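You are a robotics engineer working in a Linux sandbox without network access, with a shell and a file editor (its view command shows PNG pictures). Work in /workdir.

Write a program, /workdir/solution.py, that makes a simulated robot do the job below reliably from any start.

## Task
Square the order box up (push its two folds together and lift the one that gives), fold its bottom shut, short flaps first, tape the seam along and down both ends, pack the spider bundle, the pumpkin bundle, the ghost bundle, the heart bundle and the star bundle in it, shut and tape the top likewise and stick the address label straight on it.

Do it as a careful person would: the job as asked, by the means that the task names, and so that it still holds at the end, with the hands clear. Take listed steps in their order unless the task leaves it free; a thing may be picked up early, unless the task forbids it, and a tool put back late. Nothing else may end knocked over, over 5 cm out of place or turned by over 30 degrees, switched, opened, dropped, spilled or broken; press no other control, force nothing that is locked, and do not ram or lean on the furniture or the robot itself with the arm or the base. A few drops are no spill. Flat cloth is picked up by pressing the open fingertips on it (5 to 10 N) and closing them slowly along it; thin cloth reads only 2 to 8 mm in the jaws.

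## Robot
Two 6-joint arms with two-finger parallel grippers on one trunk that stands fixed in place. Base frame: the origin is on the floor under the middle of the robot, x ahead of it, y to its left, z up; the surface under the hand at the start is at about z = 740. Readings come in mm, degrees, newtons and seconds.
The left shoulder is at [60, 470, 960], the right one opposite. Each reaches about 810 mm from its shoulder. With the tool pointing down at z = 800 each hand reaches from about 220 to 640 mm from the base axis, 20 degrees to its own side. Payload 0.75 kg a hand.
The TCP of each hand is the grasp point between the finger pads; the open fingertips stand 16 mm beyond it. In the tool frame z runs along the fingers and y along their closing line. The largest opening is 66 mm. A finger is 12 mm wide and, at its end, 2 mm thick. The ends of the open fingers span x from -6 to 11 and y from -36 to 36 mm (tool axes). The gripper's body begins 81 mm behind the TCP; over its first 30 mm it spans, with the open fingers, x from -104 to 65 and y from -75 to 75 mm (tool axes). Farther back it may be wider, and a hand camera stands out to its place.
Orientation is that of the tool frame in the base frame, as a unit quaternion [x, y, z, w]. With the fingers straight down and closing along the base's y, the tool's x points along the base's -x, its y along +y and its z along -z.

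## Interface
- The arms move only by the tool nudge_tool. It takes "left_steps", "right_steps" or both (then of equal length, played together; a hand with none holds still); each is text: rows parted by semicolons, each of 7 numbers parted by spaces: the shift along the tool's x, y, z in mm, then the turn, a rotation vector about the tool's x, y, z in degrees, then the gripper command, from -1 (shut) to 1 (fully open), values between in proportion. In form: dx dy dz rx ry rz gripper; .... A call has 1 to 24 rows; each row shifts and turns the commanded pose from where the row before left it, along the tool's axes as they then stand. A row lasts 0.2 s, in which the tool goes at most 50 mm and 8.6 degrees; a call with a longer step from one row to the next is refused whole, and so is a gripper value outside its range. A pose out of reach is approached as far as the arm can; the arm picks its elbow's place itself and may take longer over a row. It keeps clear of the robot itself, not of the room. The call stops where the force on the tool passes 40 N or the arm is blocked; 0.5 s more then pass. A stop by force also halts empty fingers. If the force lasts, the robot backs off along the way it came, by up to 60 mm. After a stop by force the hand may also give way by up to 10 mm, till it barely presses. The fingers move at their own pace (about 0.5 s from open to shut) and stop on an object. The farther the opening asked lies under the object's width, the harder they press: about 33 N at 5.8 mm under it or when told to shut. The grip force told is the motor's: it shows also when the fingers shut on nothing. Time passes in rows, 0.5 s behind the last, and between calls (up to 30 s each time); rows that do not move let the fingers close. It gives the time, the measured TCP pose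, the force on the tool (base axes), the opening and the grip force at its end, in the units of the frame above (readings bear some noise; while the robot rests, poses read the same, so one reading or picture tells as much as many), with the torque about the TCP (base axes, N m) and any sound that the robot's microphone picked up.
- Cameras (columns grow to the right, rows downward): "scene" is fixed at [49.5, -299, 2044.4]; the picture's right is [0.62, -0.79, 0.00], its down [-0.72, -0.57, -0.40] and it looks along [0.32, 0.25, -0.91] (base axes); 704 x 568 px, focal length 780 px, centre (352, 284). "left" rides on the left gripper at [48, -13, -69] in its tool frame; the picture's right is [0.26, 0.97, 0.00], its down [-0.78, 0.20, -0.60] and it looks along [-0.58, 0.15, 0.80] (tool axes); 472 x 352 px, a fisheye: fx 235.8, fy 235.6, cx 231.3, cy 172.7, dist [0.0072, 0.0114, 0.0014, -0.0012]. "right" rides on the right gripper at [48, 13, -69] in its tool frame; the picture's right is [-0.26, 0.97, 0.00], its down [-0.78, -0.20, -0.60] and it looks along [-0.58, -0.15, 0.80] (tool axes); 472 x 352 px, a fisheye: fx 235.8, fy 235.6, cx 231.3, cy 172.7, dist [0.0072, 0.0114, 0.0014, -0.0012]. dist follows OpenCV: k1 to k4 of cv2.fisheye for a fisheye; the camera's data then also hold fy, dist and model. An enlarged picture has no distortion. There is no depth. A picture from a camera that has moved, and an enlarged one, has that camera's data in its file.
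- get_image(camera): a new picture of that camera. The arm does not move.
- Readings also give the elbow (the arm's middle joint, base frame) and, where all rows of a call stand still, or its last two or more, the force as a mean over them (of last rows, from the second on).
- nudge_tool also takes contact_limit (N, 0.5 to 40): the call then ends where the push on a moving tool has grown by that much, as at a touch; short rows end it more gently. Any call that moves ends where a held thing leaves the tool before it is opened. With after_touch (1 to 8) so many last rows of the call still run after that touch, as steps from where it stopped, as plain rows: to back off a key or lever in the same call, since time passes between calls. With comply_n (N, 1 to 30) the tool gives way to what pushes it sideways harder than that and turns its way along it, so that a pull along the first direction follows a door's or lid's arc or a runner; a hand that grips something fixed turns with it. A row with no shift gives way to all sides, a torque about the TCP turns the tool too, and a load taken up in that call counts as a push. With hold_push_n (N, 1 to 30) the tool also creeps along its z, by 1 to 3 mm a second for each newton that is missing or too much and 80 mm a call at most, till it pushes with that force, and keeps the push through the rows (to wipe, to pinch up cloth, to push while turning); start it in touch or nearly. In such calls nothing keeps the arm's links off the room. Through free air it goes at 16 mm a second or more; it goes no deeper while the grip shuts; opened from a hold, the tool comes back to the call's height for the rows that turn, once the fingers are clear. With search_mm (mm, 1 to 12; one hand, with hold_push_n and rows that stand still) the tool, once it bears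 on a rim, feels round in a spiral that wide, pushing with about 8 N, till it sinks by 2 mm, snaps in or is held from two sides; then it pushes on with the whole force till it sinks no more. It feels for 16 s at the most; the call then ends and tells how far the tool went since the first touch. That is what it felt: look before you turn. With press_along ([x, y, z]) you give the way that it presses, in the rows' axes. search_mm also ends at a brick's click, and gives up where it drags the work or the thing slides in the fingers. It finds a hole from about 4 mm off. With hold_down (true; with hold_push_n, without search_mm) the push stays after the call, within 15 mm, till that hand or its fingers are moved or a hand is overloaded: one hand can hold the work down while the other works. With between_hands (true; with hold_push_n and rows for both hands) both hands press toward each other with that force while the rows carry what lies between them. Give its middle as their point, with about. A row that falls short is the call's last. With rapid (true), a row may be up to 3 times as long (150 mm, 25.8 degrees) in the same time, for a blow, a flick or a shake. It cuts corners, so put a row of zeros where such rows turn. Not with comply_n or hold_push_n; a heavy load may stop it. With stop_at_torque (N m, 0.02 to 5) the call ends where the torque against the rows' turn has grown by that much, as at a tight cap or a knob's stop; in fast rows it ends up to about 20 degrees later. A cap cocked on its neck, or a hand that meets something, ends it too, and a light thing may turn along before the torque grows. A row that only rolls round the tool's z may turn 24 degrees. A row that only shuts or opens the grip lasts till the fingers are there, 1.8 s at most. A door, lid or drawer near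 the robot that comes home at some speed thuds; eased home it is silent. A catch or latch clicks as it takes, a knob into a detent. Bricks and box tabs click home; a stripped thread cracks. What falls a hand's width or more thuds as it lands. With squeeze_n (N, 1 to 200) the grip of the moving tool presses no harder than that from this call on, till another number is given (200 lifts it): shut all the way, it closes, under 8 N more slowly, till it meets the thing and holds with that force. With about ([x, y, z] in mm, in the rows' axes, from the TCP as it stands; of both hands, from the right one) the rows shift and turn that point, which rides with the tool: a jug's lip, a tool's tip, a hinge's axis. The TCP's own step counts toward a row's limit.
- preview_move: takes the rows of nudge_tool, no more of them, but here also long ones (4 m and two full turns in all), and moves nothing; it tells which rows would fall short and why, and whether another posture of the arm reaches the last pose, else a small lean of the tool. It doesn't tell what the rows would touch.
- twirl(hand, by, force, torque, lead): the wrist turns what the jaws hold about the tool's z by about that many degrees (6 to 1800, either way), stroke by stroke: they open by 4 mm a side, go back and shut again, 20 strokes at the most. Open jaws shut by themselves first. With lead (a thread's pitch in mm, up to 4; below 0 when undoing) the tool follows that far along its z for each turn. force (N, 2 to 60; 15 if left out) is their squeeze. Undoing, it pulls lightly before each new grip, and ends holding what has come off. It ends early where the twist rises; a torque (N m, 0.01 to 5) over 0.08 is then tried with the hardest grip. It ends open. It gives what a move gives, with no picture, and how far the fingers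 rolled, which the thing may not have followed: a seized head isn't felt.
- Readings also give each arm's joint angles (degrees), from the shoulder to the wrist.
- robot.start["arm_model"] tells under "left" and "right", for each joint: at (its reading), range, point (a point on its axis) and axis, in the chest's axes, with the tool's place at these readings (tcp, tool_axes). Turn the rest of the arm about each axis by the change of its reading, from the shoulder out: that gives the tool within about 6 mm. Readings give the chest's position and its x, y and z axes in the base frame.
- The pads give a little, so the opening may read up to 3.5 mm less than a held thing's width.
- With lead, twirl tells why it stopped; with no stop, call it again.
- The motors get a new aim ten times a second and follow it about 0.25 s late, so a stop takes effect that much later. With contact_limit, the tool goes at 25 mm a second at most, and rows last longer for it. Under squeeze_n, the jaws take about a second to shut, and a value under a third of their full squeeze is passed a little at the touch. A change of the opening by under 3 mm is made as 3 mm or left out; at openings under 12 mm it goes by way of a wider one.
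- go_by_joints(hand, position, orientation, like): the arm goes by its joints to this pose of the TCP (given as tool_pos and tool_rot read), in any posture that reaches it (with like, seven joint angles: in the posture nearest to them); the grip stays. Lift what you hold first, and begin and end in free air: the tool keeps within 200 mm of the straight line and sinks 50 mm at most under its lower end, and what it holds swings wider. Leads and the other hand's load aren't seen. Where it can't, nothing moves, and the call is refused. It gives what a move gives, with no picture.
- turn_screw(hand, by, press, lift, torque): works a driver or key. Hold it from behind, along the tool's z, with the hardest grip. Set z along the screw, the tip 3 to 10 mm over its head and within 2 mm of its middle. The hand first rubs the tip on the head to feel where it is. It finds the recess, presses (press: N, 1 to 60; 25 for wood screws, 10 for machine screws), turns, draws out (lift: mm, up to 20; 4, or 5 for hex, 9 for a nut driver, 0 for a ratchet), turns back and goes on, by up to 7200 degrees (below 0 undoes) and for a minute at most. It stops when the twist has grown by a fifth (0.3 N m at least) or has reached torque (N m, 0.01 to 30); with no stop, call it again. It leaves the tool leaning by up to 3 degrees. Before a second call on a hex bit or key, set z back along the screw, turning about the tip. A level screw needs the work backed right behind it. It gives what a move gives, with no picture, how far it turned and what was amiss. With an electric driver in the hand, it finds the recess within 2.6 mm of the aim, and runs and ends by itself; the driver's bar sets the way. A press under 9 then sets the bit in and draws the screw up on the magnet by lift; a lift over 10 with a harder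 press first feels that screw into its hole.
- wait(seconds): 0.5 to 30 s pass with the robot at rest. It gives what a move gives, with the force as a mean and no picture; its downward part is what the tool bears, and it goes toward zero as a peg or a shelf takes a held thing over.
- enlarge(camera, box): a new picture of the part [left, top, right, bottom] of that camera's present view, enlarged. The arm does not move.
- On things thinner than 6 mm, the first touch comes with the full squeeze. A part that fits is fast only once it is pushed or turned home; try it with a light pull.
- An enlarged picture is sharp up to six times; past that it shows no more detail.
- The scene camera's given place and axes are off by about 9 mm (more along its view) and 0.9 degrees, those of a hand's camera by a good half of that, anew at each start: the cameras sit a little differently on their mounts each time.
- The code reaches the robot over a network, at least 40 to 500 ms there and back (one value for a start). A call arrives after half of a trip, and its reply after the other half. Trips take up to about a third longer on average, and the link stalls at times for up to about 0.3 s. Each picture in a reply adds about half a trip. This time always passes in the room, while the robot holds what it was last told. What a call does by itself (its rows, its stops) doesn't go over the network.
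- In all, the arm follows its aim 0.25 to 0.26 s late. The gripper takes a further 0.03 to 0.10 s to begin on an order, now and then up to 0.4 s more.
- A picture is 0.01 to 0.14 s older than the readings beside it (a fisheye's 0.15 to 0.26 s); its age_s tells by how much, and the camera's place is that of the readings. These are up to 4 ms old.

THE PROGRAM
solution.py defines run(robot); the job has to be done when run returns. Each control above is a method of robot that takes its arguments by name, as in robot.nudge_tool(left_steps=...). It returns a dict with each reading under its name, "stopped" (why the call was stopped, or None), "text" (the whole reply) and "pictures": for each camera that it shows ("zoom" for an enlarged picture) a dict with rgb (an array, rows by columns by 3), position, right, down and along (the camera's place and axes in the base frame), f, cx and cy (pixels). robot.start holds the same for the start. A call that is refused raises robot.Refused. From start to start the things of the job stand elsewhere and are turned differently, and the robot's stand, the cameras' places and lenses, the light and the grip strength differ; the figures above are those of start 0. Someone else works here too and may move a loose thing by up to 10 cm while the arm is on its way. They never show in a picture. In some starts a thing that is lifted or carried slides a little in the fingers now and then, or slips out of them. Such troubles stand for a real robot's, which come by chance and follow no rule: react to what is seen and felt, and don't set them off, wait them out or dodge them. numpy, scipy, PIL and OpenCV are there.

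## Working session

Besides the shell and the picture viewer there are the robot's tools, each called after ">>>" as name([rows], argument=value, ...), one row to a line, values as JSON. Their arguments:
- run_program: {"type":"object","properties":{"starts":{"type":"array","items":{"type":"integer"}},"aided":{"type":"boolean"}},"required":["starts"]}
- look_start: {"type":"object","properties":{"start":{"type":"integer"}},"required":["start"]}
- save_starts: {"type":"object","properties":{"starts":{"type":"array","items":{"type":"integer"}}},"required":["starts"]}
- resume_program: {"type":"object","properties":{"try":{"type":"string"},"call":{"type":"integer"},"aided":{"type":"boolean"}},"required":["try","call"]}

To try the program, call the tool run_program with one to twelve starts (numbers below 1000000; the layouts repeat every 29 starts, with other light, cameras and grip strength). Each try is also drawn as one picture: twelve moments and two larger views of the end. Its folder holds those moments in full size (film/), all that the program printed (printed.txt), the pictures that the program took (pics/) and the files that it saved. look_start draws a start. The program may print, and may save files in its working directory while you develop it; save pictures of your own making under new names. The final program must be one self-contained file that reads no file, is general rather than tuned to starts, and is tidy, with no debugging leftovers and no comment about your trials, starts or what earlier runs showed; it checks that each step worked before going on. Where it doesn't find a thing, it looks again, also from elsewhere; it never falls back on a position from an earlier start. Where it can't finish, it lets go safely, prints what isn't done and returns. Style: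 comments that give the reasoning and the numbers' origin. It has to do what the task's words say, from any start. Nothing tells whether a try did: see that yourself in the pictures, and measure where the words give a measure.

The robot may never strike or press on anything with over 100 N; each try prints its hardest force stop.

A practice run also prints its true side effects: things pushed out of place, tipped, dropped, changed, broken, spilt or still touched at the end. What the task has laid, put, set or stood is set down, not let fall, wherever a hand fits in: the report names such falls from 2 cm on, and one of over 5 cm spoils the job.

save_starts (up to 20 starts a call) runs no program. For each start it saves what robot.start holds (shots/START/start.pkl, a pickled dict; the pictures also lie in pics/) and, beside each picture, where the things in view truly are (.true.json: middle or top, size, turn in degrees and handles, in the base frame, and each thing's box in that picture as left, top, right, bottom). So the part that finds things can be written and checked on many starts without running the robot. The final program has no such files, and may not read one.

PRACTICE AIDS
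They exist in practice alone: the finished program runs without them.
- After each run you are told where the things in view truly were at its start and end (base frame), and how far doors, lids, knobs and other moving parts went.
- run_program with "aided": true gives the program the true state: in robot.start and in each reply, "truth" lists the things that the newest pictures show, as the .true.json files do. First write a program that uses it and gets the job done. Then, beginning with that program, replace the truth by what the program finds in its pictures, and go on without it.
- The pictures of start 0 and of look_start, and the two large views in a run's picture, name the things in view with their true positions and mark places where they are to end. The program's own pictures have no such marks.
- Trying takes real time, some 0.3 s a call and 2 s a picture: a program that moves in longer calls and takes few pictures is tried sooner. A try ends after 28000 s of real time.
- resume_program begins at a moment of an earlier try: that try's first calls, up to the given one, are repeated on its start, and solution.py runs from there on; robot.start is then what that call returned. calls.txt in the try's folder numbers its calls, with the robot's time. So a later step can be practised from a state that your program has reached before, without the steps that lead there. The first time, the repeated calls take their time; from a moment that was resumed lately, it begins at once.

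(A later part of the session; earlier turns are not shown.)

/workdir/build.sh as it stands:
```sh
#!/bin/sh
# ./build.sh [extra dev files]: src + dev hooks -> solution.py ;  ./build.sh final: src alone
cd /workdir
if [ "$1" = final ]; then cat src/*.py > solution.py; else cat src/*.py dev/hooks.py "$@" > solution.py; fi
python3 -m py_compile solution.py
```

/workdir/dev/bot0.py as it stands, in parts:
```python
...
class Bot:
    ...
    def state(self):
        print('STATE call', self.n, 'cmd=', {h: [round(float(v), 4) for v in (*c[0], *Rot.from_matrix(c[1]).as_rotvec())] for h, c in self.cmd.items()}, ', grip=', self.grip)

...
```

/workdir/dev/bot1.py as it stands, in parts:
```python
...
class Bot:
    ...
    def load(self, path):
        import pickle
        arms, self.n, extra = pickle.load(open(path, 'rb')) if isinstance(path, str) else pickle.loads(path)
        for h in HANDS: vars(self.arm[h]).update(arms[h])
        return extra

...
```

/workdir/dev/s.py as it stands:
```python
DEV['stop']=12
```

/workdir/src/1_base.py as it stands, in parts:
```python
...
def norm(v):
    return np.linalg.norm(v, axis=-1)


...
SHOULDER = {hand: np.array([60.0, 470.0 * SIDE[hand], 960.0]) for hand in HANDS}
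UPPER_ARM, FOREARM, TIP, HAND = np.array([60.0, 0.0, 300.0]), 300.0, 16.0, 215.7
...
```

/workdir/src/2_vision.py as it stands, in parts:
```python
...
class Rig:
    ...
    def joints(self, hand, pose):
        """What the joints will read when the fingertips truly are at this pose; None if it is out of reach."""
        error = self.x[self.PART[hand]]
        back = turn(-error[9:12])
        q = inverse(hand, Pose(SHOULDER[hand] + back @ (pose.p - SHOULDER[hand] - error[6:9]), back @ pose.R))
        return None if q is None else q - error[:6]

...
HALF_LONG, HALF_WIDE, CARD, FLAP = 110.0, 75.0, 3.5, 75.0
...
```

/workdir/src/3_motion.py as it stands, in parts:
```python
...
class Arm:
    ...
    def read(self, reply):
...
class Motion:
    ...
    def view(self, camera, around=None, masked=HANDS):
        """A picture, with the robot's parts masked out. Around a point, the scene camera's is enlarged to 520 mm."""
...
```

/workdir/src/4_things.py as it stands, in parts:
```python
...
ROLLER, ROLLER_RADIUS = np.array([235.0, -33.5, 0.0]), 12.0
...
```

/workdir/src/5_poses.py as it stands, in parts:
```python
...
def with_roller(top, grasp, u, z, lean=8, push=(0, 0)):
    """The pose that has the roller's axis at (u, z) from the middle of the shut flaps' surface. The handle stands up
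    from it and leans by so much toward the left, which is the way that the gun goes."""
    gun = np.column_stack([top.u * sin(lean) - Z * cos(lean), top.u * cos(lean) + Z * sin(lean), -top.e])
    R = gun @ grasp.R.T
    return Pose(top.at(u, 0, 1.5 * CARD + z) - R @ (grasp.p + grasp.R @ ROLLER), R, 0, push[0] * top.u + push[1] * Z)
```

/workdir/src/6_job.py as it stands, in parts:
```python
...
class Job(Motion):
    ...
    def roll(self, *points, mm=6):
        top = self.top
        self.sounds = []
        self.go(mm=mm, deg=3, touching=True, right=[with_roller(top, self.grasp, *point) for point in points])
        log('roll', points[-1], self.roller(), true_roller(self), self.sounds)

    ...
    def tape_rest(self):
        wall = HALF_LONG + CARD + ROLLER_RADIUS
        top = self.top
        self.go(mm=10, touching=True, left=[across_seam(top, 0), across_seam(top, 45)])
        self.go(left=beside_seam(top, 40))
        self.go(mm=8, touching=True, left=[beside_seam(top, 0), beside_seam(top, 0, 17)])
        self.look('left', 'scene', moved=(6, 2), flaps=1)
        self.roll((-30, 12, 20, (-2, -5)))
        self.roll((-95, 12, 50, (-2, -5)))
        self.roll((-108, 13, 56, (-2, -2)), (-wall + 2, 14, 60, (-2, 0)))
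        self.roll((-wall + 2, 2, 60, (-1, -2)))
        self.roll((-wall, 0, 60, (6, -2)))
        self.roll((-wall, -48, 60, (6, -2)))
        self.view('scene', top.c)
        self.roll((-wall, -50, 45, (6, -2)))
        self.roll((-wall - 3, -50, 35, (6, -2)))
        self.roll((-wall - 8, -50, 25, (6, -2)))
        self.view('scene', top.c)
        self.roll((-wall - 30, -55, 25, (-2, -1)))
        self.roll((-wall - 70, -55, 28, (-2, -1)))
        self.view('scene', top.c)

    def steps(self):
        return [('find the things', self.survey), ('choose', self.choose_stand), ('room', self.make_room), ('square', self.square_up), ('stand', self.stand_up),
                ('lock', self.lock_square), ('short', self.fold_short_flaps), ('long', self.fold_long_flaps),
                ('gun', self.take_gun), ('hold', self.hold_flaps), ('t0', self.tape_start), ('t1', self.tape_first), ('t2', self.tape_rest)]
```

>>> resume_program(try="050_start12", call=210, aided=true)

```text
start 12: the program ran to its end; ended at 394 s after 10 calls; force stops 0; side effects: order carton back bottom is still touched; tape gun is still touched; picture: runs/051_start12/film.png
truly, at the start (base frame, mm): order box middle [480.0, -113.0, 742.0], turned -96.0 degrees; spider bundle middle [350.0, 157.0, 769.0], turned 104.0 degrees; order box inside top [440.0, -109.0, 818.0], turned -96.0 degrees; pumpkin bundle middle [450.0, 133.0, 769.0], turned 104.0 degrees; ghost bundle middle [428.0, 224.0, 769.0], turned 104.0 degrees; heart bundle middle [543.0, 155.0, 769.0], turned 104.0 degrees; star bundle middle [520.0, 246.0, 769.0], turned 104.0 degrees; address label middle [610.0, -295.0, 815.0], turned -96.0 degrees; order picking board middle [442.0, 179.0, 747.0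], turned 104.0 degrees; order box left bottom flap middle [404.0, -70.0, 748.0], turned to 0.0 degrees (shut 90.0, open 0.0); order box front bottom flap middle [396.0, -105.0, 742.0], turned to 0.0 degrees (shut 90.0, open 0.0); order box left wall middle [483.0, -78.0, 748.0], turned to 2.0 degrees (shut 90.0, open 0.0); order box back bottom flap middle [381.0, -254.0, 751.0], turned to 0.0 degrees (shut 90.0, open 0.0); order box right bottom flap middle [382.0, -289.0, 744.0], turned to -0.0 degrees (shut 90.0, open 0.0); order box back wall middle [465.0, -262.0, 751.0], turned to 178.0 degrees (shut 90.0, open 0.0); order box left top flap middle [563.0, -86.0, 748.0], turned to 0.0 degrees (shut 90.0, open 0.0)
truly, at the end (base frame, mm): order box middle [298.0, -146.0, 861.0], turned -45.0 degrees; spider bundle middle [350.0, 157.0, 769.0], turned 104.0 degrees; order box inside top [352.0, -92.0, 901.0], turned -45.0 degrees; pumpkin bundle middle [450.0, 133.0, 769.0], turned 104.0 degrees; ghost bundle middle [428.0, 224.0, 769.0], turned 104.0 degrees; heart bundle middle [543.0, 155.0, 769.0], turned 104.0 degrees; star bundle middle [520.0, 246.0, 769.0], turned 104.0 degrees; address label middle [610.0, -295.0, 815.0], turned -96.0 degrees; order box back bottom flap middle [377.0, -62.0, 907.0], turned to 90.3 degrees (shut 90.0, open 0.0); order box back wall middle [404.0, -35.0, 861.0], turned to 88.9 degrees (shut 90.0, open 0.0); red tape gun middle [227.0, 37.0, 1048.0], turned -44.0 degrees; order box right bottom flap middle [403.0, -143.0, 903.0], turned to 90.0 degrees (shut 90.0, open 0.0); order box front bottom flap middle [325.0, -119.0, 907.0], turned to 90.3 degrees (shut 90.0, open 0.0); order box left bottom flap middle [299.0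, -38.0, 903.0], turned to 90.0 degrees (shut 90.0, open 0.0); order box right wall middle [431.0, -169.0, 861.0], turned to 91.1 degrees (shut 90.0, open 0.0); order box left wall middle [272.0, -12.0, 861.0], turned to 91.1 degrees (shut 90.0, open 0.0)
truly, parts that move: order box left bottom flap turns from 90 (shut) to 0 (open) degrees: 0 at the start, 0 to 90.2 on the way, 90 at the end; order box front bottom flap turns from 90 (shut) to 0 (open) degrees: 0 at the start, 0 to 90.3 on the way, 90.3 at the end; order box left wall turns from 90 (shut) to 0 (open) degrees: 2 at the start, 2 to 91.1 on the way, 91.1 at the end; order box back bottom flap turns from 90 (shut) to 0 (open) degrees: 0 at the start, 0 to 90.3 on the way, 90.3 at the end; order box right bottom flap turns from 90 (shut) to 0 (open) degrees: -0 at the start, -0 to 90.1 on the way, 90 at the end; order box back wall turns from 90 (shut) to 0 (open) degrees: 178 at the start, 88.7 to 178 on the way, 88.9 at the end; order box left top flap turns from 90 (shut) to 0 (open) degrees: 0 at the start, 0 to 0 on the way, 0 at the end; order box right wall turns from 90 (shut) to 0 (open) degrees: 91.3 at the start, 91.1 to 91.3 on the way, 91.1 at the end
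mismatch [ 0.  -0.2  0.2] 372.1
210 resumed /workdir/runs/050_start12/state_210_372.1.pkl
220 FAILED t2 OutOfReach('the right hand cannot get to [ 187.  109. 1058.]') [('tape_rest', 1479), ('roll', 1449), ('go', 740), ('row_to', 694)]
```

```bash
cd /workdir && ./lg 051 12; cat > dev/q4.py <<'E'
exec(open('/workdir/dev/off.py').read())
job=state('/workdir/runs/050_start12/state_210*')
top=job.top; print(top)
for u,z,l in [(-95,12,50),(-108,13,56),(-123,14,50),(-123,14,55),(-123,14,60),(-125,-50,50),(-125,-50,55),(-125,-50,60)]:
    p=with_roller(top,job.grasp,u,z,l); q=job.rig.joints('right',p); w=p.p-HAND*p.R[:,2]
    print(u,z,l,p.p,w,norm(w-SHOULDER['right']),q)
E
python3 dev/q4.py
```

```text
211 tape_rest l [341 -74 949] err [-0.7 0. -7.6] F [1 0 -2] w 66 q [68 28 79 -26 38 37]
212 tape_rest l [405 -60 947] err [-1.6 -0. -2.4] F [-6 6 -2] w 66 q [45 55 28 36 85 84]
213 tape_rest l [405 -59 918] err [-2. 1.2 8.5] F [9 -8 25] w 64 q [45 53 40 38 77 79]
215 fit l+s ok 149 0.98 s3 [354.3 -89.2 -45. ] shear 91 [90. 90. 90. 90.] | true front [298. -147. 861.] yaw -45.0 tilt 90 bb=90 b=89 fb=90 lb=90 l=91 rb=90 r=91
216 !! heard: rip, rip, rip
216 tape_rest/roll r [324 -27 1117] err [-2.5 3.2 0.3] F [1 -5 1] w 22 q [72 6 81 -34 61 26]
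217 roll (-30, 12, 20, (-2, -5)) [-40.3 1.1 11.3] true [-40.1 1.9 10.8] boxoff [0.3 -3.2 0.3] ['rip, rip, rip']
218 !! heard: rip, rip
219 !! heard: rip
219 tape_rest/roll r [211 90 1068] err [-3.1 7.6 -6.3] F [1 -10 -1] w 22 q [94 39 46 -59 89 24]
220 roll (-95, 12, 50, (-2, -5)) [-107.4 3.6 1.9] true [-99.4 2.9 12. ] boxoff [0.3 -3.2 0.3] ['rip, rip', 'rip']
220 FAILED t2 OutOfReach('the right hand cannot get to [187. 109. 1058.]') [('tape_rest', 1479), ('roll', 1449), ('go', 740), ('row_to', 694)]
Site(c=array([356. , -88.4, 903.5]), u=array([ 0.7, -0.7,  0. ]), e=array([0.7, 0.7, 0. ]))
-95 12 50 [ 217.5   84.4 1074.3] [  29.9   67.5 1179.4] 581.3207697096386 [ 93.6  39.5  45.  -60.3  90.3  23.2]
-108 13 56 [ 197.7  104.6 1061.3] [   2.8   95.1 1153.4] 600.02011649754 [ 96.2  50.8  29.  -65.   96.4  15.8]
-123 14 50 [ 197.9  104.3 1076.3] [  10.3   87.5 1181.4] 601.8814192057683 [ 95.5  49.2  26.6 -61.1  96.2  16.5]
-123 14 55 [ 188.9  113.6 1064.8] [  -4.8  102.9 1159.1] 609.9613715772176 None
-123 14 60 [ 180.6  122.  1052.2] [ -18.5  116.9 1135. ] 617.4274609967474 None
-125 -50 50 [ 196.5  105.8 1012.3] [   8.9   88.9 1117.4] 582.8861882270827 [ 95.7  46.6  43.9 -60.4  89.2  29.4]
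-125 -50 55 [ 187.5  115.  1000.8] [  -6.2  104.3 1095.1] 593.7085261516762 [ 97.   53.3  35.5 -63.6  93.   25. ]
-125 -50 60 [179.2 123.4 988.2] [ -19.9  118.3 1071. ] 604.0013512187207 None
```

```bash
cd /workdir && python3 - <<'E'
import re
s=open('src/6_job.py').read()
a=s.index("        self.roll((-30, 12, 20, (-2, -5)))"); b=s.index("    def steps(self):")
s=s[:a]+'''        self.roll((-30, 12, 15, (-2, -5)))
        self.roll((-98, 12, 35, (-2, -5)))
        self.roll((-110, 13, 40, (-2, -2)), (-wall + 2, 14, 45, (-2, 0)))
        self.roll((-wall + 2, 2, 50, (-1, -2)))
        self.roll((-wall, 0, 51, (5, -2)))
        self.roll((-wall, -20, 53, (5, -2)))
        self.roll((-wall, -48, 54, (5, -2)))
        self.view('scene', top.c)
        self.roll((-wall, -50, 42, (5, -2)))
        self.roll((-wall - 3, -50, 33, (5, -2)))
        self.roll((-wall - 8, -50, 25, (5, -2)))
        self.view('scene', top.c)
        self.roll((-wall - 30, -55, 25, (-2, -1)))
        self.roll((-wall - 70, -55, 28, (-2, -1)))
        self.view('scene', top.c)

'''+s[b:]
open('src/6_job.py','w').write(s)
E
./build.sh dev/s.py
```

```text
(no output)
```

>>> resume_program(try="050_start12", call=210, aided=true)

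```text
start 12: the program ran to its end; ended at 413 s after 33 calls; force stops 0; side effects: order carton back bottom is still touched; tape gun is still touched; picture: runs/052_start12/film.png
truly, at the start (base frame, mm): order box middle [480.0, -113.0, 742.0], turned -96.0 degrees; spider bundle middle [350.0, 157.0, 769.0], turned 104.0 degrees; order box inside top [440.0, -109.0, 818.0], turned -96.0 degrees; pumpkin bundle middle [450.0, 133.0, 769.0], turned 104.0 degrees; ghost bundle middle [428.0, 224.0, 769.0], turned 104.0 degrees; heart bundle middle [543.0, 155.0, 769.0], turned 104.0 degrees; star bundle middle [520.0, 246.0, 769.0], turned 104.0 degrees; address label middle [610.0, -295.0, 815.0], turned -96.0 degrees; order picking board middle [442.0, 179.0, 747.0], turned 104.0 degrees; order box left bottom flap middle [404.0, -70.0, 748.0], turned to 0.0 degrees (shut 90.0, open 0.0); order box front bottom flap middle [396.0, -105.0, 742.0], turned to 0.0 degrees (shut 90.0, open 0.0); order box left wall middle [483.0, -78.0, 748.0], turned to 2.0 degrees (shut 90.0, open 0.0); order box back bottom flap middle [381.0, -254.0, 751.0], turned to 0.0 degrees (shut 90.0, open 0.0); order box right bottom flap middle [382.0, -289.0, 744.0], turned to -0.0 degrees (shut 90.0, open 0.0); order box back wall middle [465.0, -262.0, 751.0], turned to 178.0 degrees (shut 90.0, open 0.0); order box left top flap middle [563.0, -86.0, 748.0], turned to 0.0 degrees (shut 90.0, open 0.0)
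truly, at the end (base frame, mm): order box middle [299.0, -146.0, 861.0], turned -45.0 degrees; spider bundle middle [350.0, 157.0, 769.0], turned 104.0 degrees; order box inside top [353.0, -91.0, 901.0], turned -45.0 degrees; pumpkin bundle middle [450.0, 133.0, 769.0], turned 104.0 degrees; ghost bundle middle [428.0, 224.0, 769.0], turned 104.0 degrees; heart bundle middle [543.0, 155.0, 769.0], turned 104.0 degrees; star bundle middle [520.0, 246.0, 769.0], turned 104.0 degrees; address label middle [610.0, -295.0, 815.0], turned -96.0 degrees; order box back bottom flap middle [378.0, -62.0, 907.0], turned to 90.3 degrees (shut 90.0, open 0.0); order box back wall middle [405.0, -35.0, 861.0], turned to 88.9 degrees (shut 90.0, open 0.0); red tape gun middle [189.0, 70.0, 992.0], turned -46.0 degrees; order box right bottom flap middle [404.0, -143.0, 903.0], turned to 90.0 degrees (shut 90.0, open 0.0); order box front bottom flap middle [326.0, -119.0, 907.0], turned to 90.2 degrees (shut 90.0, open 0.0); order box left bottom flap middle [300.0, -38.0, 903.0], turned to 90.0 degrees (shut 90.0, open 0.0); order box right wall middle [432.0, -169.0, 861.0], turned to 91.1 degrees (shut 90.0, open 0.0); order box left wall middle [272.0, -12.0, 861.0], turned to 91.1 degrees (shut 90.0, open 0.0)
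truly, parts that move: order box left bottom flap turns from 90 (shut) to 0 (open) degrees: 0 at the start, 0 to 90.2 on the way, 90 at the end; order box front bottom flap turns from 90 (shut) to 0 (open) degrees: 0 at the start, 0 to 90.3 on the way, 90.2 at the end; order box left wall turns from 90 (shut) to 0 (open) degrees: 2 at the start, 2 to 91.1 on the way, 91.1 at the end; order box back bottom flap turns from 90 (shut) to 0 (open) degrees: 0 at the start, 0 to 90.3 on the way, 90.3 at the end; order box right bottom flap turns from 90 (shut) to 0 (open) degrees: -0 at the start, -0 to 90.1 on the way, 90 at the end; order box back wall turns from 90 (shut) to 0 (open) degrees: 178 at the start, 88.9 to 178 on the way, 88.9 at the end; order box left top flap turns from 90 (shut) to 0 (open) degrees: 0 at the start, 0 to 0 on the way, 0 at the end; order box right wall turns from 90 (shut) to 0 (open) degrees: 91.1 at the start, 91.1 to 91.1 on the way, 91.1 at the end
mismatch [ 0.  -0.2  0.2] 372.1
210 resumed /workdir/runs/050_start12/state_210_372.1.pkl
13@243
```

```bash
cd /workdir && ./lg 052 40 '^21[0-5]'; ls runs/052_start12/pics | grep zoom
```

```text
216 !! heard: rip, rip, rip
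216 tape_rest/roll r [336 -40 1118] err [-2.4 2.4 -0. ] F [-1 -4 0] w 22 q [67 4 83 -28 58 23]
217 roll (-30, 12, 15, (-2, -5)) [-39.1 0. 11.7] true [-39.7 -1. 11.7] boxoff [0.7 -2.4 0.3] ['rip, rip, rip']
218 !! heard: rip, rip, rip
218 tape_rest/roll r [241 58 1101] err [-2. 4.8 -0.6] F [2 -8 2] w 22 q [88 25 59 -49 79 29]
219 roll (-98, 12, 35, (-2, -5)) [-107.1 3. 9.4] true [-106.9 2. 10.5] boxoff [0.7 -2.4 0.3] ['rip, rip, rip']
220 tape_rest/roll r [199 100 1080] err [-5.2 7.6 -6.7] F [1 -10 -8] w 22 q [94 42 37 -55 91 23]
221 roll (-123.5, 14, 45, (-2, 0)) [-139. 1.2 3.2] true [-140.5 -1.3 3.8] boxoff [0.7 -2.4 0.3] []
222 tape_rest/roll r [192 108 1054] err [-2.6 6.4 -10.6] F [1 -10 -8] w 22 q [96 47 34 -59 93 22]
223 roll (-123.5, 2, 50, (-1, -2)) [-135.8 1.3 -13.1] true [-138.7 -1.3 -14. ] boxoff [0.7 -2.4 0.3] []
224 tape_rest/roll r [195 105 1049] err [4. -0.6 -11.4] F [0 -9 -7] w 22 q [96 49 32 -60 95 18]
225 roll (-125.5, 0, 51, (5, -2)) [-120.5 -4.7 -8.6] true [-127.3 -6.3 -11.7] boxoff [0.7 -2.4 0.3] []
226 tape_rest/roll r [193 107 1024] err [5.7 -1.9 -11.7] F [-2 3 -2] w 22 q [96 51 34 -61 94 22]
227 roll (-125.5, -20, 53, (5, -2)) [-120.3 -5.2 -30.4] true [-128.5 -6.5 -35.7] boxoff [0.7 -2.4 0.3] []
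228 tape_rest/roll r [191 109 992] err [5.6 -2. -12.9] F [-1 4 -2] w 22 q [96 52 39 -61 92 26]
229 roll (-125.5, -48, 54, (5, -2)) [-119.5 -5.6 -58.7] true [-126.7 -8.3 -65.1] boxoff [0.7 -2.4 0.3] []
231 tape_rest/roll r [209 86 1011] err [0.4 -1.4 -17.6] F [-5 13 -2] w 22 q [93 38 56 -55 83 33]
232 roll (-125.5, -50, 42, (5, -2)) [-119.1 -9. -63.1] true [-131.2 -13. -69.5] boxoff [0.7 -2.4 0.3] []
233 tape_rest/roll r [222 69 1031] err [-3.9 -0.8 -11.1] F [-5 12 1] w 22 q [90 29 65 -49 76 37]
234 roll (-128.5, -50, 33, (5, -2)) [-126.7 -9.9 -58.5] true [-139.2 -13.4 -63.4] boxoff [0.7 -2.4 0.3] []
235 tape_rest/roll r [237 54 1044] err [-4.4 -1.2 -6.6] F [-5 12 2] w 22 q [87 22 72 -44 70 38]
236 roll (-133.5, -50, 25, (5, -2)) [-130.9 -9.7 -54.5] true [-147.9 -12.9 -59.1] boxoff [0.7 -2.4 0.3] []
238 !! heard: snap
238 tape_rest/roll r [220 77 1041] err [-6. 6.2 -5.3] F [1 -6 -5] w 22 q [89 26 67 -44 70 42]
239 roll (-155.5, -55, 25, (-2, -1)) [-172.5 -1.4 -62.1] true [-189.1 -3.8 -66.2] boxoff [0.7 -2.4 0.3] ['snap']
240 tape_rest/roll r [186 112 1037] err [-4.8 6.4 -5.9] F [2 -9 -6] w 22 q [93 36 51 -45 78 39]
241 roll (-195.5, -55, 28, (-2, -1)) [-210.7 0.2 -62.9] true [-224.8 -4. -67.1] boxoff [0.7 -2.4 0.3] []
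262_zoom.json
262_zoom.png
277_zoom.json
277_zoom.png
284_zoom.json
284_zoom.png
289_zoom.json
289_zoom.png
```

```bash
cd /workdir && ls runs/052_start12/film && python3 mont.py v/a.png 2 0.9 runs/052_start12/pics/277_zoom.png runs/052_start12/pics/284_zoom.png runs/052_start12/pics/289_zoom.png runs/052_start12/film/11_*.png && ls -la v/a.png; cat mont.py
```

```text
00_371s.png
01_386s.png
02_392s.png
03_396s.png
04_397s.png
05_399s.png
06_401s.png
07_403s.png
08_405s.png
09_409s.png
10_411s.png
11_413s.png
-rw-r--r-- 1 agent agent 1487671 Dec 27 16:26 v/a.png
import sys
from PIL import Image, ImageDraw
def mont(files,out,cols=3,scale=1.0,labels=None):
    ims=[Image.open(f).convert('RGB') for f in files]
    w=max(i.width for i in ims);h=max(i.height for i in ims)
    w=int(w*scale);h=int(h*scale)
    rows=(len(ims)+cols-1)//cols
    M=Image.new('RGB',(w*cols,h*rows))
    d=ImageDraw.Draw(M)
    for k,i in enumerate(ims):
        i=i.resize((int(i.width*scale),int(i.height*scale)),Image.LANCZOS)
        M.paste(i,((k%cols)*w,(k//cols)*h))
        t=labels[k] if labels else '/'.join(files[k].split('/')[-3:])
        d.rectangle([(k%cols)*w,(k//cols)*h,(k%cols)*w+6*len(t)+4,(k//cols)*h+12],fill=(0,0,0))
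        d.text(((k%cols)*w+2,(k//cols)*h),t,fill=(255,255,0))
    M.save(out)
if __name__=='__main__':
    mont(sys.argv[4:],sys.argv[1],int(sys.argv[2]),float(sys.argv[3]))
```

View /workdir/v/a.png

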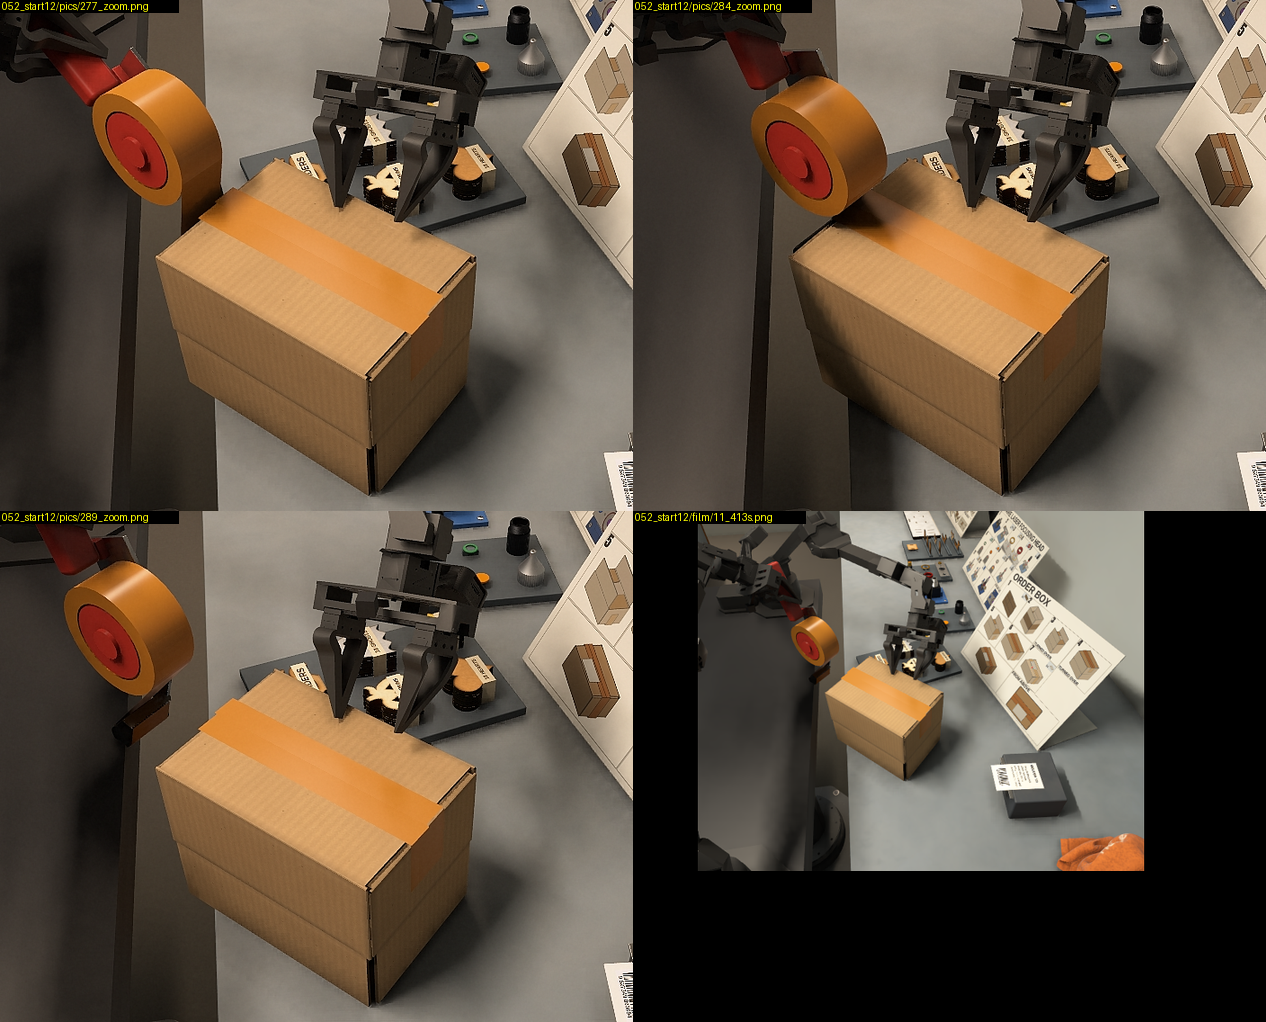

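```bash
cd /workdir && python3 - <<'E'
import re
s=open('src/6_job.py').read()
a=s.index("        self.roll((-30, 12, 15, (-2, -5)))"); b=s.index("    def steps(self):")
s=s[:a]+'''        self.roll((-30, 12, 15, (-2, -5)))
        self.roll((-98, 12, 35, (-2, -5)))

    def tape_end(self):
        wall = HALF_LONG + CARD + ROLLER_RADIUS
        top = self.top
        self.roll((-104, 12, 45, (-1, -5)), mm=3)
        self.roll((-110, 12, 48, (0, -4)), mm=3)
        self.roll((-116, 10, 50, (2, -3)), mm=3)
        self.roll((-121, 8, 51, (5, -2)), mm=3)
        self.roll((-wall, 4, 52, (9, -1)), mm=3)
        self.roll((-wall, -4, 52, (9, -1)), mm=3)
        self.roll((-wall, -20, 53, (9, -1)), mm=3)
        self.roll((-wall, -48, 54, (9, -1)), mm=3)
        self.view('scene', top.c)

'''+s[b:].replace("('t2', self.tape_rest)]","('t2', self.tape_rest), ('t3', self.tape_end)]")
open('src/6_job.py','w').write(s)
E
echo "DEV['stop']=13" > dev/s.py; ./build.sh dev/s.py
```

```text
(no output)
```

>>> resume_program(try="050_start12", call=210, aided=true)

```text
start 12: the program ran to its end; ended at 411 s after 28 calls; force stops 0; side effects: order carton back bottom is still touched; tape gun is still touched; picture: runs/053_start12/film.png
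truly, at the start (base frame, mm): order box middle [480.0, -113.0, 742.0], turned -96.0 degrees; spider bundle middle [350.0, 157.0, 769.0], turned 104.0 degrees; order box inside top [440.0, -109.0, 818.0], turned -96.0 degrees; pumpkin bundle middle [450.0, 133.0, 769.0], turned 104.0 degrees; ghost bundle middle [428.0, 224.0, 769.0], turned 104.0 degrees; heart bundle middle [543.0, 155.0, 769.0], turned 104.0 degrees; star bundle middle [520.0, 246.0, 769.0], turned 104.0 degrees; address label middle [610.0, -295.0, 815.0], turned -96.0 degrees; order picking board middle [442.0, 179.0, 747.0], turned 104.0 degrees; order box left bottom flap middle [404.0, -70.0, 748.0], turned to 0.0 degrees (shut 90.0, open 0.0); order box front bottom flap middle [396.0, -105.0, 742.0], turned to 0.0 degrees (shut 90.0, open 0.0); order box left wall middle [483.0, -78.0, 748.0], turned to 2.0 degrees (shut 90.0, open 0.0); order box back bottom flap middle [381.0, -254.0, 751.0], turned to 0.0 degrees (shut 90.0, open 0.0); order box right bottom flap middle [382.0, -289.0, 744.0], turned to -0.0 degrees (shut 90.0, open 0.0); order box back wall middle [465.0, -262.0, 751.0], turned to 178.0 degrees (shut 90.0, open 0.0); order box left top flap middle [563.0, -86.0, 748.0], turned to 0.0 degrees (shut 90.0, open 0.0)
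truly, at the end (base frame, mm): order box middle [298.0, -146.0, 861.0], turned -45.0 degrees; spider bundle middle [350.0, 157.0, 769.0], turned 104.0 degrees; order box inside top [352.0, -91.0, 901.0], turned -45.0 degrees; pumpkin bundle middle [450.0, 133.0, 769.0], turned 104.0 degrees; ghost bundle middle [428.0, 224.0, 769.0], turned 104.0 degrees; heart bundle middle [543.0, 155.0, 769.0], turned 104.0 degrees; star bundle middle [520.0, 246.0, 769.0], turned 104.0 degrees; address label middle [610.0, -295.0, 815.0], turned -96.0 degrees; order box back bottom flap middle [377.0, -61.0, 907.0], turned to 90.3 degrees (shut 90.0, open 0.0); order box back wall middle [404.0, -34.0, 861.0], turned to 88.9 degrees (shut 90.0, open 0.0); red tape gun middle [221.0, 42.0, 1013.0], turned -55.0 degrees; order box right bottom flap middle [403.0, -142.0, 903.0], turned to 90.0 degrees (shut 90.0, open 0.0); order box front bottom flap middle [325.0, -119.0, 907.0], turned to 90.2 degrees (shut 90.0, open 0.0); order box left bottom flap middle [299.0, -38.0, 903.0], turned to 90.0 degrees (shut 90.0, open 0.0); order box right wall middle [431.0, -169.0, 861.0], turned to 91.1 degrees (shut 90.0, open 0.0); order box back top flap middle [404.0, -35.0, 778.0], turned to 0.3 degrees (shut 90.0, open 0.0)
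truly, parts that move: order box left bottom flap turns from 90 (shut) to 0 (open) degrees: 0 at the start, 0 to 90.2 on the way, 90 at the end; order box front bottom flap turns from 90 (shut) to 0 (open) degrees: 0 at the start, 0 to 90.3 on the way, 90.2 at the end; order box left wall turns from 90 (shut) to 0 (open) degrees: 2 at the start, 2 to 91.1 on the way, 91.1 at the end; order box back bottom flap turns from 90 (shut) to 0 (open) degrees: 0 at the start, 0 to 90.3 on the way, 90.3 at the end; order box right bottom flap turns from 90 (shut) to 0 (open) degrees: -0 at the start, -0 to 90.1 on the way, 90 at the end; order box back wall turns from 90 (shut) to 0 (open) degrees: 178 at the start, 88.9 to 178 on the way, 88.9 at the end; order box left top flap turns from 90 (shut) to 0 (open) degrees: 0 at the start, 0 to 0 on the way, 0 at the end; order box right wall turns from 90 (shut) to 0 (open) degrees: 91.1 at the start, 91.1 to 91.1 on the way, 91.1 at the end
mismatch [ 0.  -0.2  0.2] 372.1
210 resumed /workdir/runs/050_start12/state_210_372.1.pkl
13@220 14@238
```

```bash
cd /workdir && ./lg 053 40 '^21[0-7]'; ls runs/053_start12/pics | grep zoom
```

```text
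218 !! heard: rip, rip, rip
218 tape_rest/roll r [241 58 1101] err [-1.6 4.6 -0.7] F [1 -8 1] w 22 q [88 25 59 -49 80 29]
219 roll (-98, 12, 35, (-2, -5)) [-107.2 2.7 9.1] true [-104.6 2.7 10.9] boxoff [0.9 -3.4 0.3] ['rip, rip, rip']
220 ===== 13 t3
221 tape_end/roll r [217 84 1082] err [-0.3 4.3 -2.5] F [1 -8 1] w 22 q [93 36 47 -56 87 25]
222 roll (-104, 12, 45, (-1, -5)) [-110.4 3.3 7.4] true [-107.3 1.5 12. ] boxoff [0.9 -3.4 0.3] []
223 tape_end/roll r [209 92 1074] err [2.3 3.1 -4. ] F [1 -10 -2] w 22 q [94 41 41 -58 90 22]
224 roll (-110, 12, 48, (0, -4)) [-111.8 2.4 7.2] true [-110.5 0.5 10.9] boxoff [0.9 -3.4 0.3] []
225 tape_end/roll r [204 98 1068] err [5.3 0.6 -4. ] F [0 -3 -2] w 22 q [95 45 36 -60 93 19]
226 roll (-116, 10, 50, (2, -3)) [-111.9 1. 7.2] true [-109.6 1.7 12.2] boxoff [0.9 -3.4 0.3] []
227 tape_end/roll r [205 100 1062] err [11.1 -3.1 -6.3] F [1 -10 -4] w 22 q [95 48 31 -61 96 15]
228 roll (-121, 8, 51, (5, -2)) [-105.5 -2.6 8. ] true [-103.7 -2.4 13.3] boxoff [0.9 -3.4 0.3] []
229 tape_end/roll r [206 100 1056] err [17.8 -8.3 -5.7] F [1 -7 -4] w 22 q [95 52 27 -62 98 12]
230 roll (-125.5, 4, 52, (9, -1)) [-97.2 -6. 10.1] true [-98.3 -7.7 12.6] boxoff [0.9 -3.4 0.3] []
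231 !! heard: rip
231 tape_end/roll r [208 99 1049] err [19.4 -9.4 -5.3] F [-2 12 5] w 22 q [95 50 31 -63 97 12]
232 roll (-125.5, -4, 52, (9, -1)) [-90.3 -5.5 7.8] true [-90. -7.3 13.5] boxoff [0.9 -3.4 0.3] ['rip']
233 tape_end/roll r [209 99 1037] err [21.9 -11.1 1.7] F [0 -2 3] w 22 q [95 50 34 -64 96 15]
234 roll (-125.5, -20, 53, (9, -1)) [-86.7 -4. -0.1] true [-82.8 -9.6 11.5] boxoff [0.9 -3.4 0.3] []
235 tape_end/roll r [208 100 1011] err [23. -11.8 5.5] F [1 3 8] w 24 q [95 51 39 -64 94 18]
236 roll (-125.5, -48, 54, (9, -1)) [-83.2 -3.6 -21. ] true [-70.8 -23.5 13.7] boxoff [0.9 -3.4 0.3] []
262_zoom.json
262_zoom.png
284_zoom.json
284_zoom.png
```

```bash
cd /workdir && python3 - <<'E'
import re
s=open('src/6_job.py').read()
a=s.index("        self.roll((-104, 12, 45, (-1, -5)), mm=3)"); b=s.index("    def steps(self):")
s=s[:a]+'''        self.roll((-110, 13, 40, (-2, -2)), (-wall + 2, 14, 45, (-2, 0)))
        self.roll((-wall + 2, 4, 50, (-1, -2)))
        self.roll((-wall, 2, 50, (5, -1)), mm=3)
        self.roll((-wall, 2, 50, (10, -1)), mm=3)
        self.roll((-wall, -8, 51, (10, -1)), mm=3)
        self.roll((-wall, -25, 52, (10, -1)), mm=3)
        self.roll((-wall, -48, 53, (10, -1)), mm=3)
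        self.view('scene', top.c)

'''+s[b:]
open('src/6_job.py','w').write(s)
E
./build.sh dev/s.py
```

```text
(no output)
```

>>> resume_program(try="053_start12", call=220, aided=true)

```text
start 12: the program ran to its end; ended at 407 s after 16 calls; force stops 0; side effects: order carton back bottom is still touched; tape gun is still touched; picture: runs/054_start12/film.png
truly, at the start (base frame, mm): order box middle [480.0, -113.0, 742.0], turned -96.0 degrees; spider bundle middle [350.0, 157.0, 769.0], turned 104.0 degrees; order box inside top [440.0, -109.0, 818.0], turned -96.0 degrees; pumpkin bundle middle [450.0, 133.0, 769.0], turned 104.0 degrees; ghost bundle middle [428.0, 224.0, 769.0], turned 104.0 degrees; heart bundle middle [543.0, 155.0, 769.0], turned 104.0 degrees; star bundle middle [520.0, 246.0, 769.0], turned 104.0 degrees; address label middle [610.0, -295.0, 815.0], turned -96.0 degrees; order picking board middle [442.0, 179.0, 747.0], turned 104.0 degrees; order box left bottom flap middle [404.0, -70.0, 748.0], turned to 0.0 degrees (shut 90.0, open 0.0); order box front bottom flap middle [396.0, -105.0, 742.0], turned to 0.0 degrees (shut 90.0, open 0.0); order box left wall middle [483.0, -78.0, 748.0], turned to 2.0 degrees (shut 90.0, open 0.0); order box back bottom flap middle [381.0, -254.0, 751.0], turned to 0.0 degrees (shut 90.0, open 0.0); order box right bottom flap middle [382.0, -289.0, 744.0], turned to -0.0 degrees (shut 90.0, open 0.0); order box back wall middle [465.0, -262.0, 751.0], turned to 178.0 degrees (shut 90.0, open 0.0); order box left top flap middle [563.0, -86.0, 748.0], turned to 0.0 degrees (shut 90.0, open 0.0)
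truly, at the end (base frame, mm): order box middle [298.0, -146.0, 861.0], turned -45.0 degrees; spider bundle middle [350.0, 157.0, 769.0], turned 104.0 degrees; order box inside top [352.0, -91.0, 901.0], turned -45.0 degrees; pumpkin bundle middle [450.0, 133.0, 769.0], turned 104.0 degrees; ghost bundle middle [428.0, 224.0, 769.0], turned 104.0 degrees; heart bundle middle [543.0, 155.0, 769.0], turned 104.0 degrees; star bundle middle [520.0, 246.0, 769.0], turned 104.0 degrees; address label middle [610.0, -295.0, 815.0], turned -96.0 degrees; order box back bottom flap middle [377.0, -61.0, 907.0], turned to 90.3 degrees (shut 90.0, open 0.0); order box back wall middle [404.0, -34.0, 861.0], turned to 88.9 degrees (shut 90.0, open 0.0); red tape gun middle [206.0, 43.0, 972.0], turned -53.0 degrees; order box right bottom flap middle [403.0, -142.0, 903.0], turned to 90.0 degrees (shut 90.0, open 0.0); order box front bottom flap middle [325.0, -119.0, 907.0], turned to 90.2 degrees (shut 90.0, open 0.0); order box left bottom flap middle [299.0, -38.0, 903.0], turned to 90.0 degrees (shut 90.0, open 0.0); order box right wall middle [431.0, -169.0, 861.0], turned to 91.1 degrees (shut 90.0, open 0.0); order box back top flap middle [404.0, -35.0, 778.0], turned to 0.4 degrees (shut 90.0, open 0.0)
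truly, parts that move: order box left bottom flap turns from 90 (shut) to 0 (open) degrees: 0 at the start, 0 to 90.2 on the way, 90 at the end; order box front bottom flap turns from 90 (shut) to 0 (open) degrees: 0 at the start, 0 to 90.3 on the way, 90.2 at the end; order box left wall turns from 90 (shut) to 0 (open) degrees: 2 at the start, 2 to 91.1 on the way, 91.1 at the end; order box back bottom flap turns from 90 (shut) to 0 (open) degrees: 0 at the start, 0 to 90.3 on the way, 90.3 at the end; order box right bottom flap turns from 90 (shut) to 0 (open) degrees: -0 at the start, -0 to 90.1 on the way, 90 at the end; order box back wall turns from 90 (shut) to 0 (open) degrees: 178 at the start, 88.9 to 178 on the way, 88.9 at the end; order box left top flap turns from 90 (shut) to 0 (open) degrees: 0 at the start, 0 to 0 on the way, 0 at the end; order box right wall turns from 90 (shut) to 0 (open) degrees: 91.1 at the start, 91.1 to 91.1 on the way, 91.1 at the end
mismatch [ 0.  -0.2  0. ] 392.8
220 resumed /workdir/runs/053_start12/state_220_392.8.pkl
14@236
```

```bash
cd /workdir && ./lg 054 40 '^21[0-7]'; ls runs/054_start12/pics | grep zoom
```

```text
220 resumed /workdir/runs/053_start12/state_220_392.8.pkl
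220 ===== 13 t3
221 tape_end/roll r [199 100 1080] err [-4.1 6.5 -6.5] F [1 -10 -8] w 22 q [94 42 37 -55 91 22]
222 roll (-123.5, 14, 45, (-2, 0)) [-136.5 1.2 4. ] true [-139.8 -0.8 3.8] boxoff [0.9 -3.4 0.3] []
223 tape_end/roll r [191 109 1056] err [-2.2 5.8 -10.7] F [2 -10 -6] w 22 q [96 48 32 -59 94 21]
224 roll (-123.5, 4, 50, (-1, -2)) [-134.9 0.5 -11. ] true [-138.7 -1.3 -11. ] boxoff [0.9 -3.4 0.3] []
225 tape_end/roll r [195 103 1056] err [3.2 -0.9 -8.1] F [-1 -5 -6] w 22 q [96 48 32 -60 95 18]
226 roll (-125.5, 2, 50, (5, -1)) [-120.4 -5. -3.1] true [-128.8 -7.2 -7.3] boxoff [0.9 -3.4 0.3] []
227 !! heard: rip
227 tape_end/roll r [202 97 1056] err [9.8 -7.2 -8.4] F [-1 -8 -7] w 23 q [95 48 32 -60 96 16]
228 roll (-125.5, 2, 50, (10, -1)) [-106.6 -10.3 1.8] true [-126.9 -14.3 -13.1] boxoff [0.9 -3.4 0.3] ['rip']
229 tape_end/roll r [202 98 1041] err [12. -8.2 -11.2] F [-6 6 -2] w 23 q [95 49 34 -60 96 18]
230 roll (-125.5, -8, 51, (10, -1)) [-104.7 -10.9 -10.8] true [-129. -24.5 -27.6] boxoff [0.9 -3.4 0.3] []
231 tape_end/roll r [201 100 1022] err [12.8 -8.4 -10.6] F [-3 4 -1] w 23 q [95 49 37 -61 95 21]
232 roll (-125.5, -25, 52, (10, -1)) [-104.9 -9.9 -27.8] true [-128.2 -24.3 -44.5] boxoff [0.9 -3.4 0.3] []
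233 tape_end/roll r [198 100 997] err [11.8 -9.5 -10.1] F [-4 5 -1] w 23 q [96 50 41 -61 93 24]
234 roll (-125.5, -48, 53, (10, -1)) [-105.2 -11.6 -50.5] true [-129.4 -28.7 -68.7] boxoff [0.9 -3.4 0.3] []
284_zoom.json
284_zoom.png
```

```bash
cd /workdir && ls runs/0{12,13,14}_*/pics | head -40; grep -l zoom runs/0[01]*/calls.txt 2>/dev/null | head; ls runs/00*/pics/*zoom.png runs/01*/pics/*zoom.png 2>/dev/null | head -30; cat dev/gun.py
```

```text
runs/012_start2/pics:
033_scene.json
033_scene.png
034_scene.json
034_scene.png
039_scene.json
039_scene.png
041_scene.json
041_scene.png
043_scene.json
043_scene.png
045_scene.json
045_scene.png
047_scene.json
047_scene.png
049_scene.json
049_scene.png
051_scene.json
051_scene.png
054_scene.json
054_scene.png

runs/013_start2/pics:
000_left.json
000_left.png
000_right.json
000_right.png
000_scene.json
000_scene.png
002_right.json
002_right.png
007_right.json
007_right.png
009_right.json
009_right.png
012_right.json
012_right.png
014_right.json
014_right.png
017_right.json
runs/003_start0/pics/001_zoom.png
runs/003_start0/pics/002_zoom.png
runs/003_start0/pics/003_zoom.png
runs/003_start0/pics/004_zoom.png
runs/003_start0/pics/005_zoom.png
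runs/003_start0/pics/006_zoom.png
runs/003_start0/pics/007_zoom.png
runs/003_start0/pics/008_zoom.png
runs/003_start0/pics/013_zoom.png
runs/004_start0/pics/023_zoom.png
runs/004_start0/pics/027_zoom.png
runs/004_start0/pics/030_zoom.png
runs/007_start2/pics/008_zoom.png
runs/010_start2/pics/013_zoom.png
runs/010_start2/pics/014_zoom.png
runs/015_start2/pics/034_zoom.png
runs/015_start2/pics/036_zoom.png
runs/015_start2/pics/038_zoom.png
runs/015_start2/pics/039_zoom.png
runs/015_start2/pics/041_zoom.png
runs/015_start2/pics/042_zoom.png
runs/015_start2/pics/045_zoom.png
runs/015_start2/pics/046_zoom.png
runs/015_start2/pics/048_zoom.png
runs/015_start2/pics/049_zoom.png
runs/015_start2/pics/052_zoom.png
runs/015_start2/pics/053_zoom.png
runs/016_start2/pics/058_zoom.png
runs/016_start2/pics/060_zoom.png
runs/016_start2/pics/063_zoom.png
def gun(b,tag=''):
    t=b.truth.get('red tape gun')
    if t:
        c,h=np.array(t['centre']),np.array(t['handles'][0])
        print('   gun',tag,t['centre'],t['handles'],'yaw',t['yaw'],'tilt',t['tilt'],t['foot_top_z'],'in tool: c-h',b.R.R.T@(c-h),'h',b.R.R.T@(h-b.R.p))
    for n,x in b.truth.items():
        if 'tape' in n and n!='red tape gun': print('   ',x)
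    return t
def gunpose(roller,t,al,tau=47.5,F=NOF):
    a=math.radians(al); gx=-Z*math.cos(a)-t*math.sin(a); gy=-t*math.cos(a)+Z*math.sin(a); gz=np.cross(gx,gy)
    T=math.radians(tau); tz=math.sin(T)*gx-math.cos(T)*gz
    R=frame(tz,y=-gy)
    return roller-235*gx+33.5*gy-R@np.array([0,-6,-28.]), R, None, F
```

```bash
cd /workdir && python3 mont.py v/a.png 4 0.5 runs/003_start0/pics/00[1-8]_zoom.png runs/015_start2/pics/0{34,36,38,39}_zoom.png && echo ok
```

```text
ok
```

View /workdir/v/a.png

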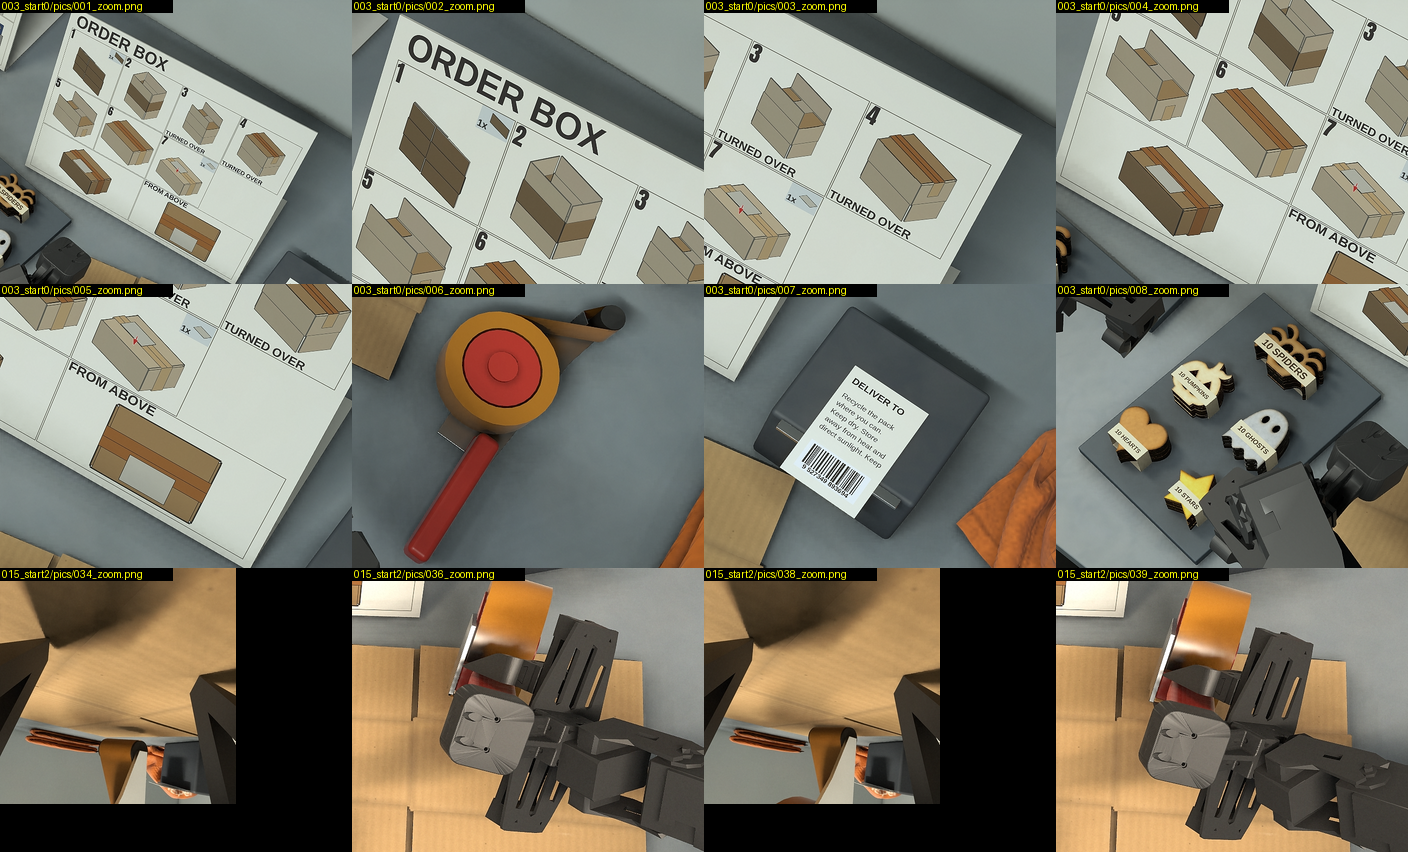

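```bash
cd /workdir && cat > dev/q5.py <<'E'
exec(open('/workdir/dev/off.py').read())
from PIL import Image
def pic(f):
    d=json.load(open(f+'.json')); d['rgb']=np.array(Image.open(f+'.png').convert('RGB')); return d
p=pic('/workdir/runs/003_start0/pics/006_zoom'); print({k:v for k,v in p.items() if k!='rgb'})
im=p['rgb'][0:330,330:620]
im=cv2.resize((255*(im/255.)**0.6).astype(np.uint8),None,fx=3,fy=3,interpolation=cv2.INTER_CUBIC)
p2=np.array(Image.open('/workdir/runs/052_start12/pics/289_zoom.png').convert('RGB'))[150:300,80:240]
im2=cv2.resize((255*(p2/255.)**0.5).astype(np.uint8),None,fx=4,fy=4,interpolation=cv2.INTER_CUBIC)
write([im[:600],im2],2)
E
python3 dev/q5.py
```

```text
{'position': [49.5, -299.0, 2044.4], 'right': [0.6193, -0.7851, 0.0], 'down': [-0.7179, -0.5663, -0.4048], 'along': [0.3178, 0.2507, -0.9144], 'f': 2638.1, 'cx': -351.2, 'cy': -392.2, 'age_s': 0.031}
```

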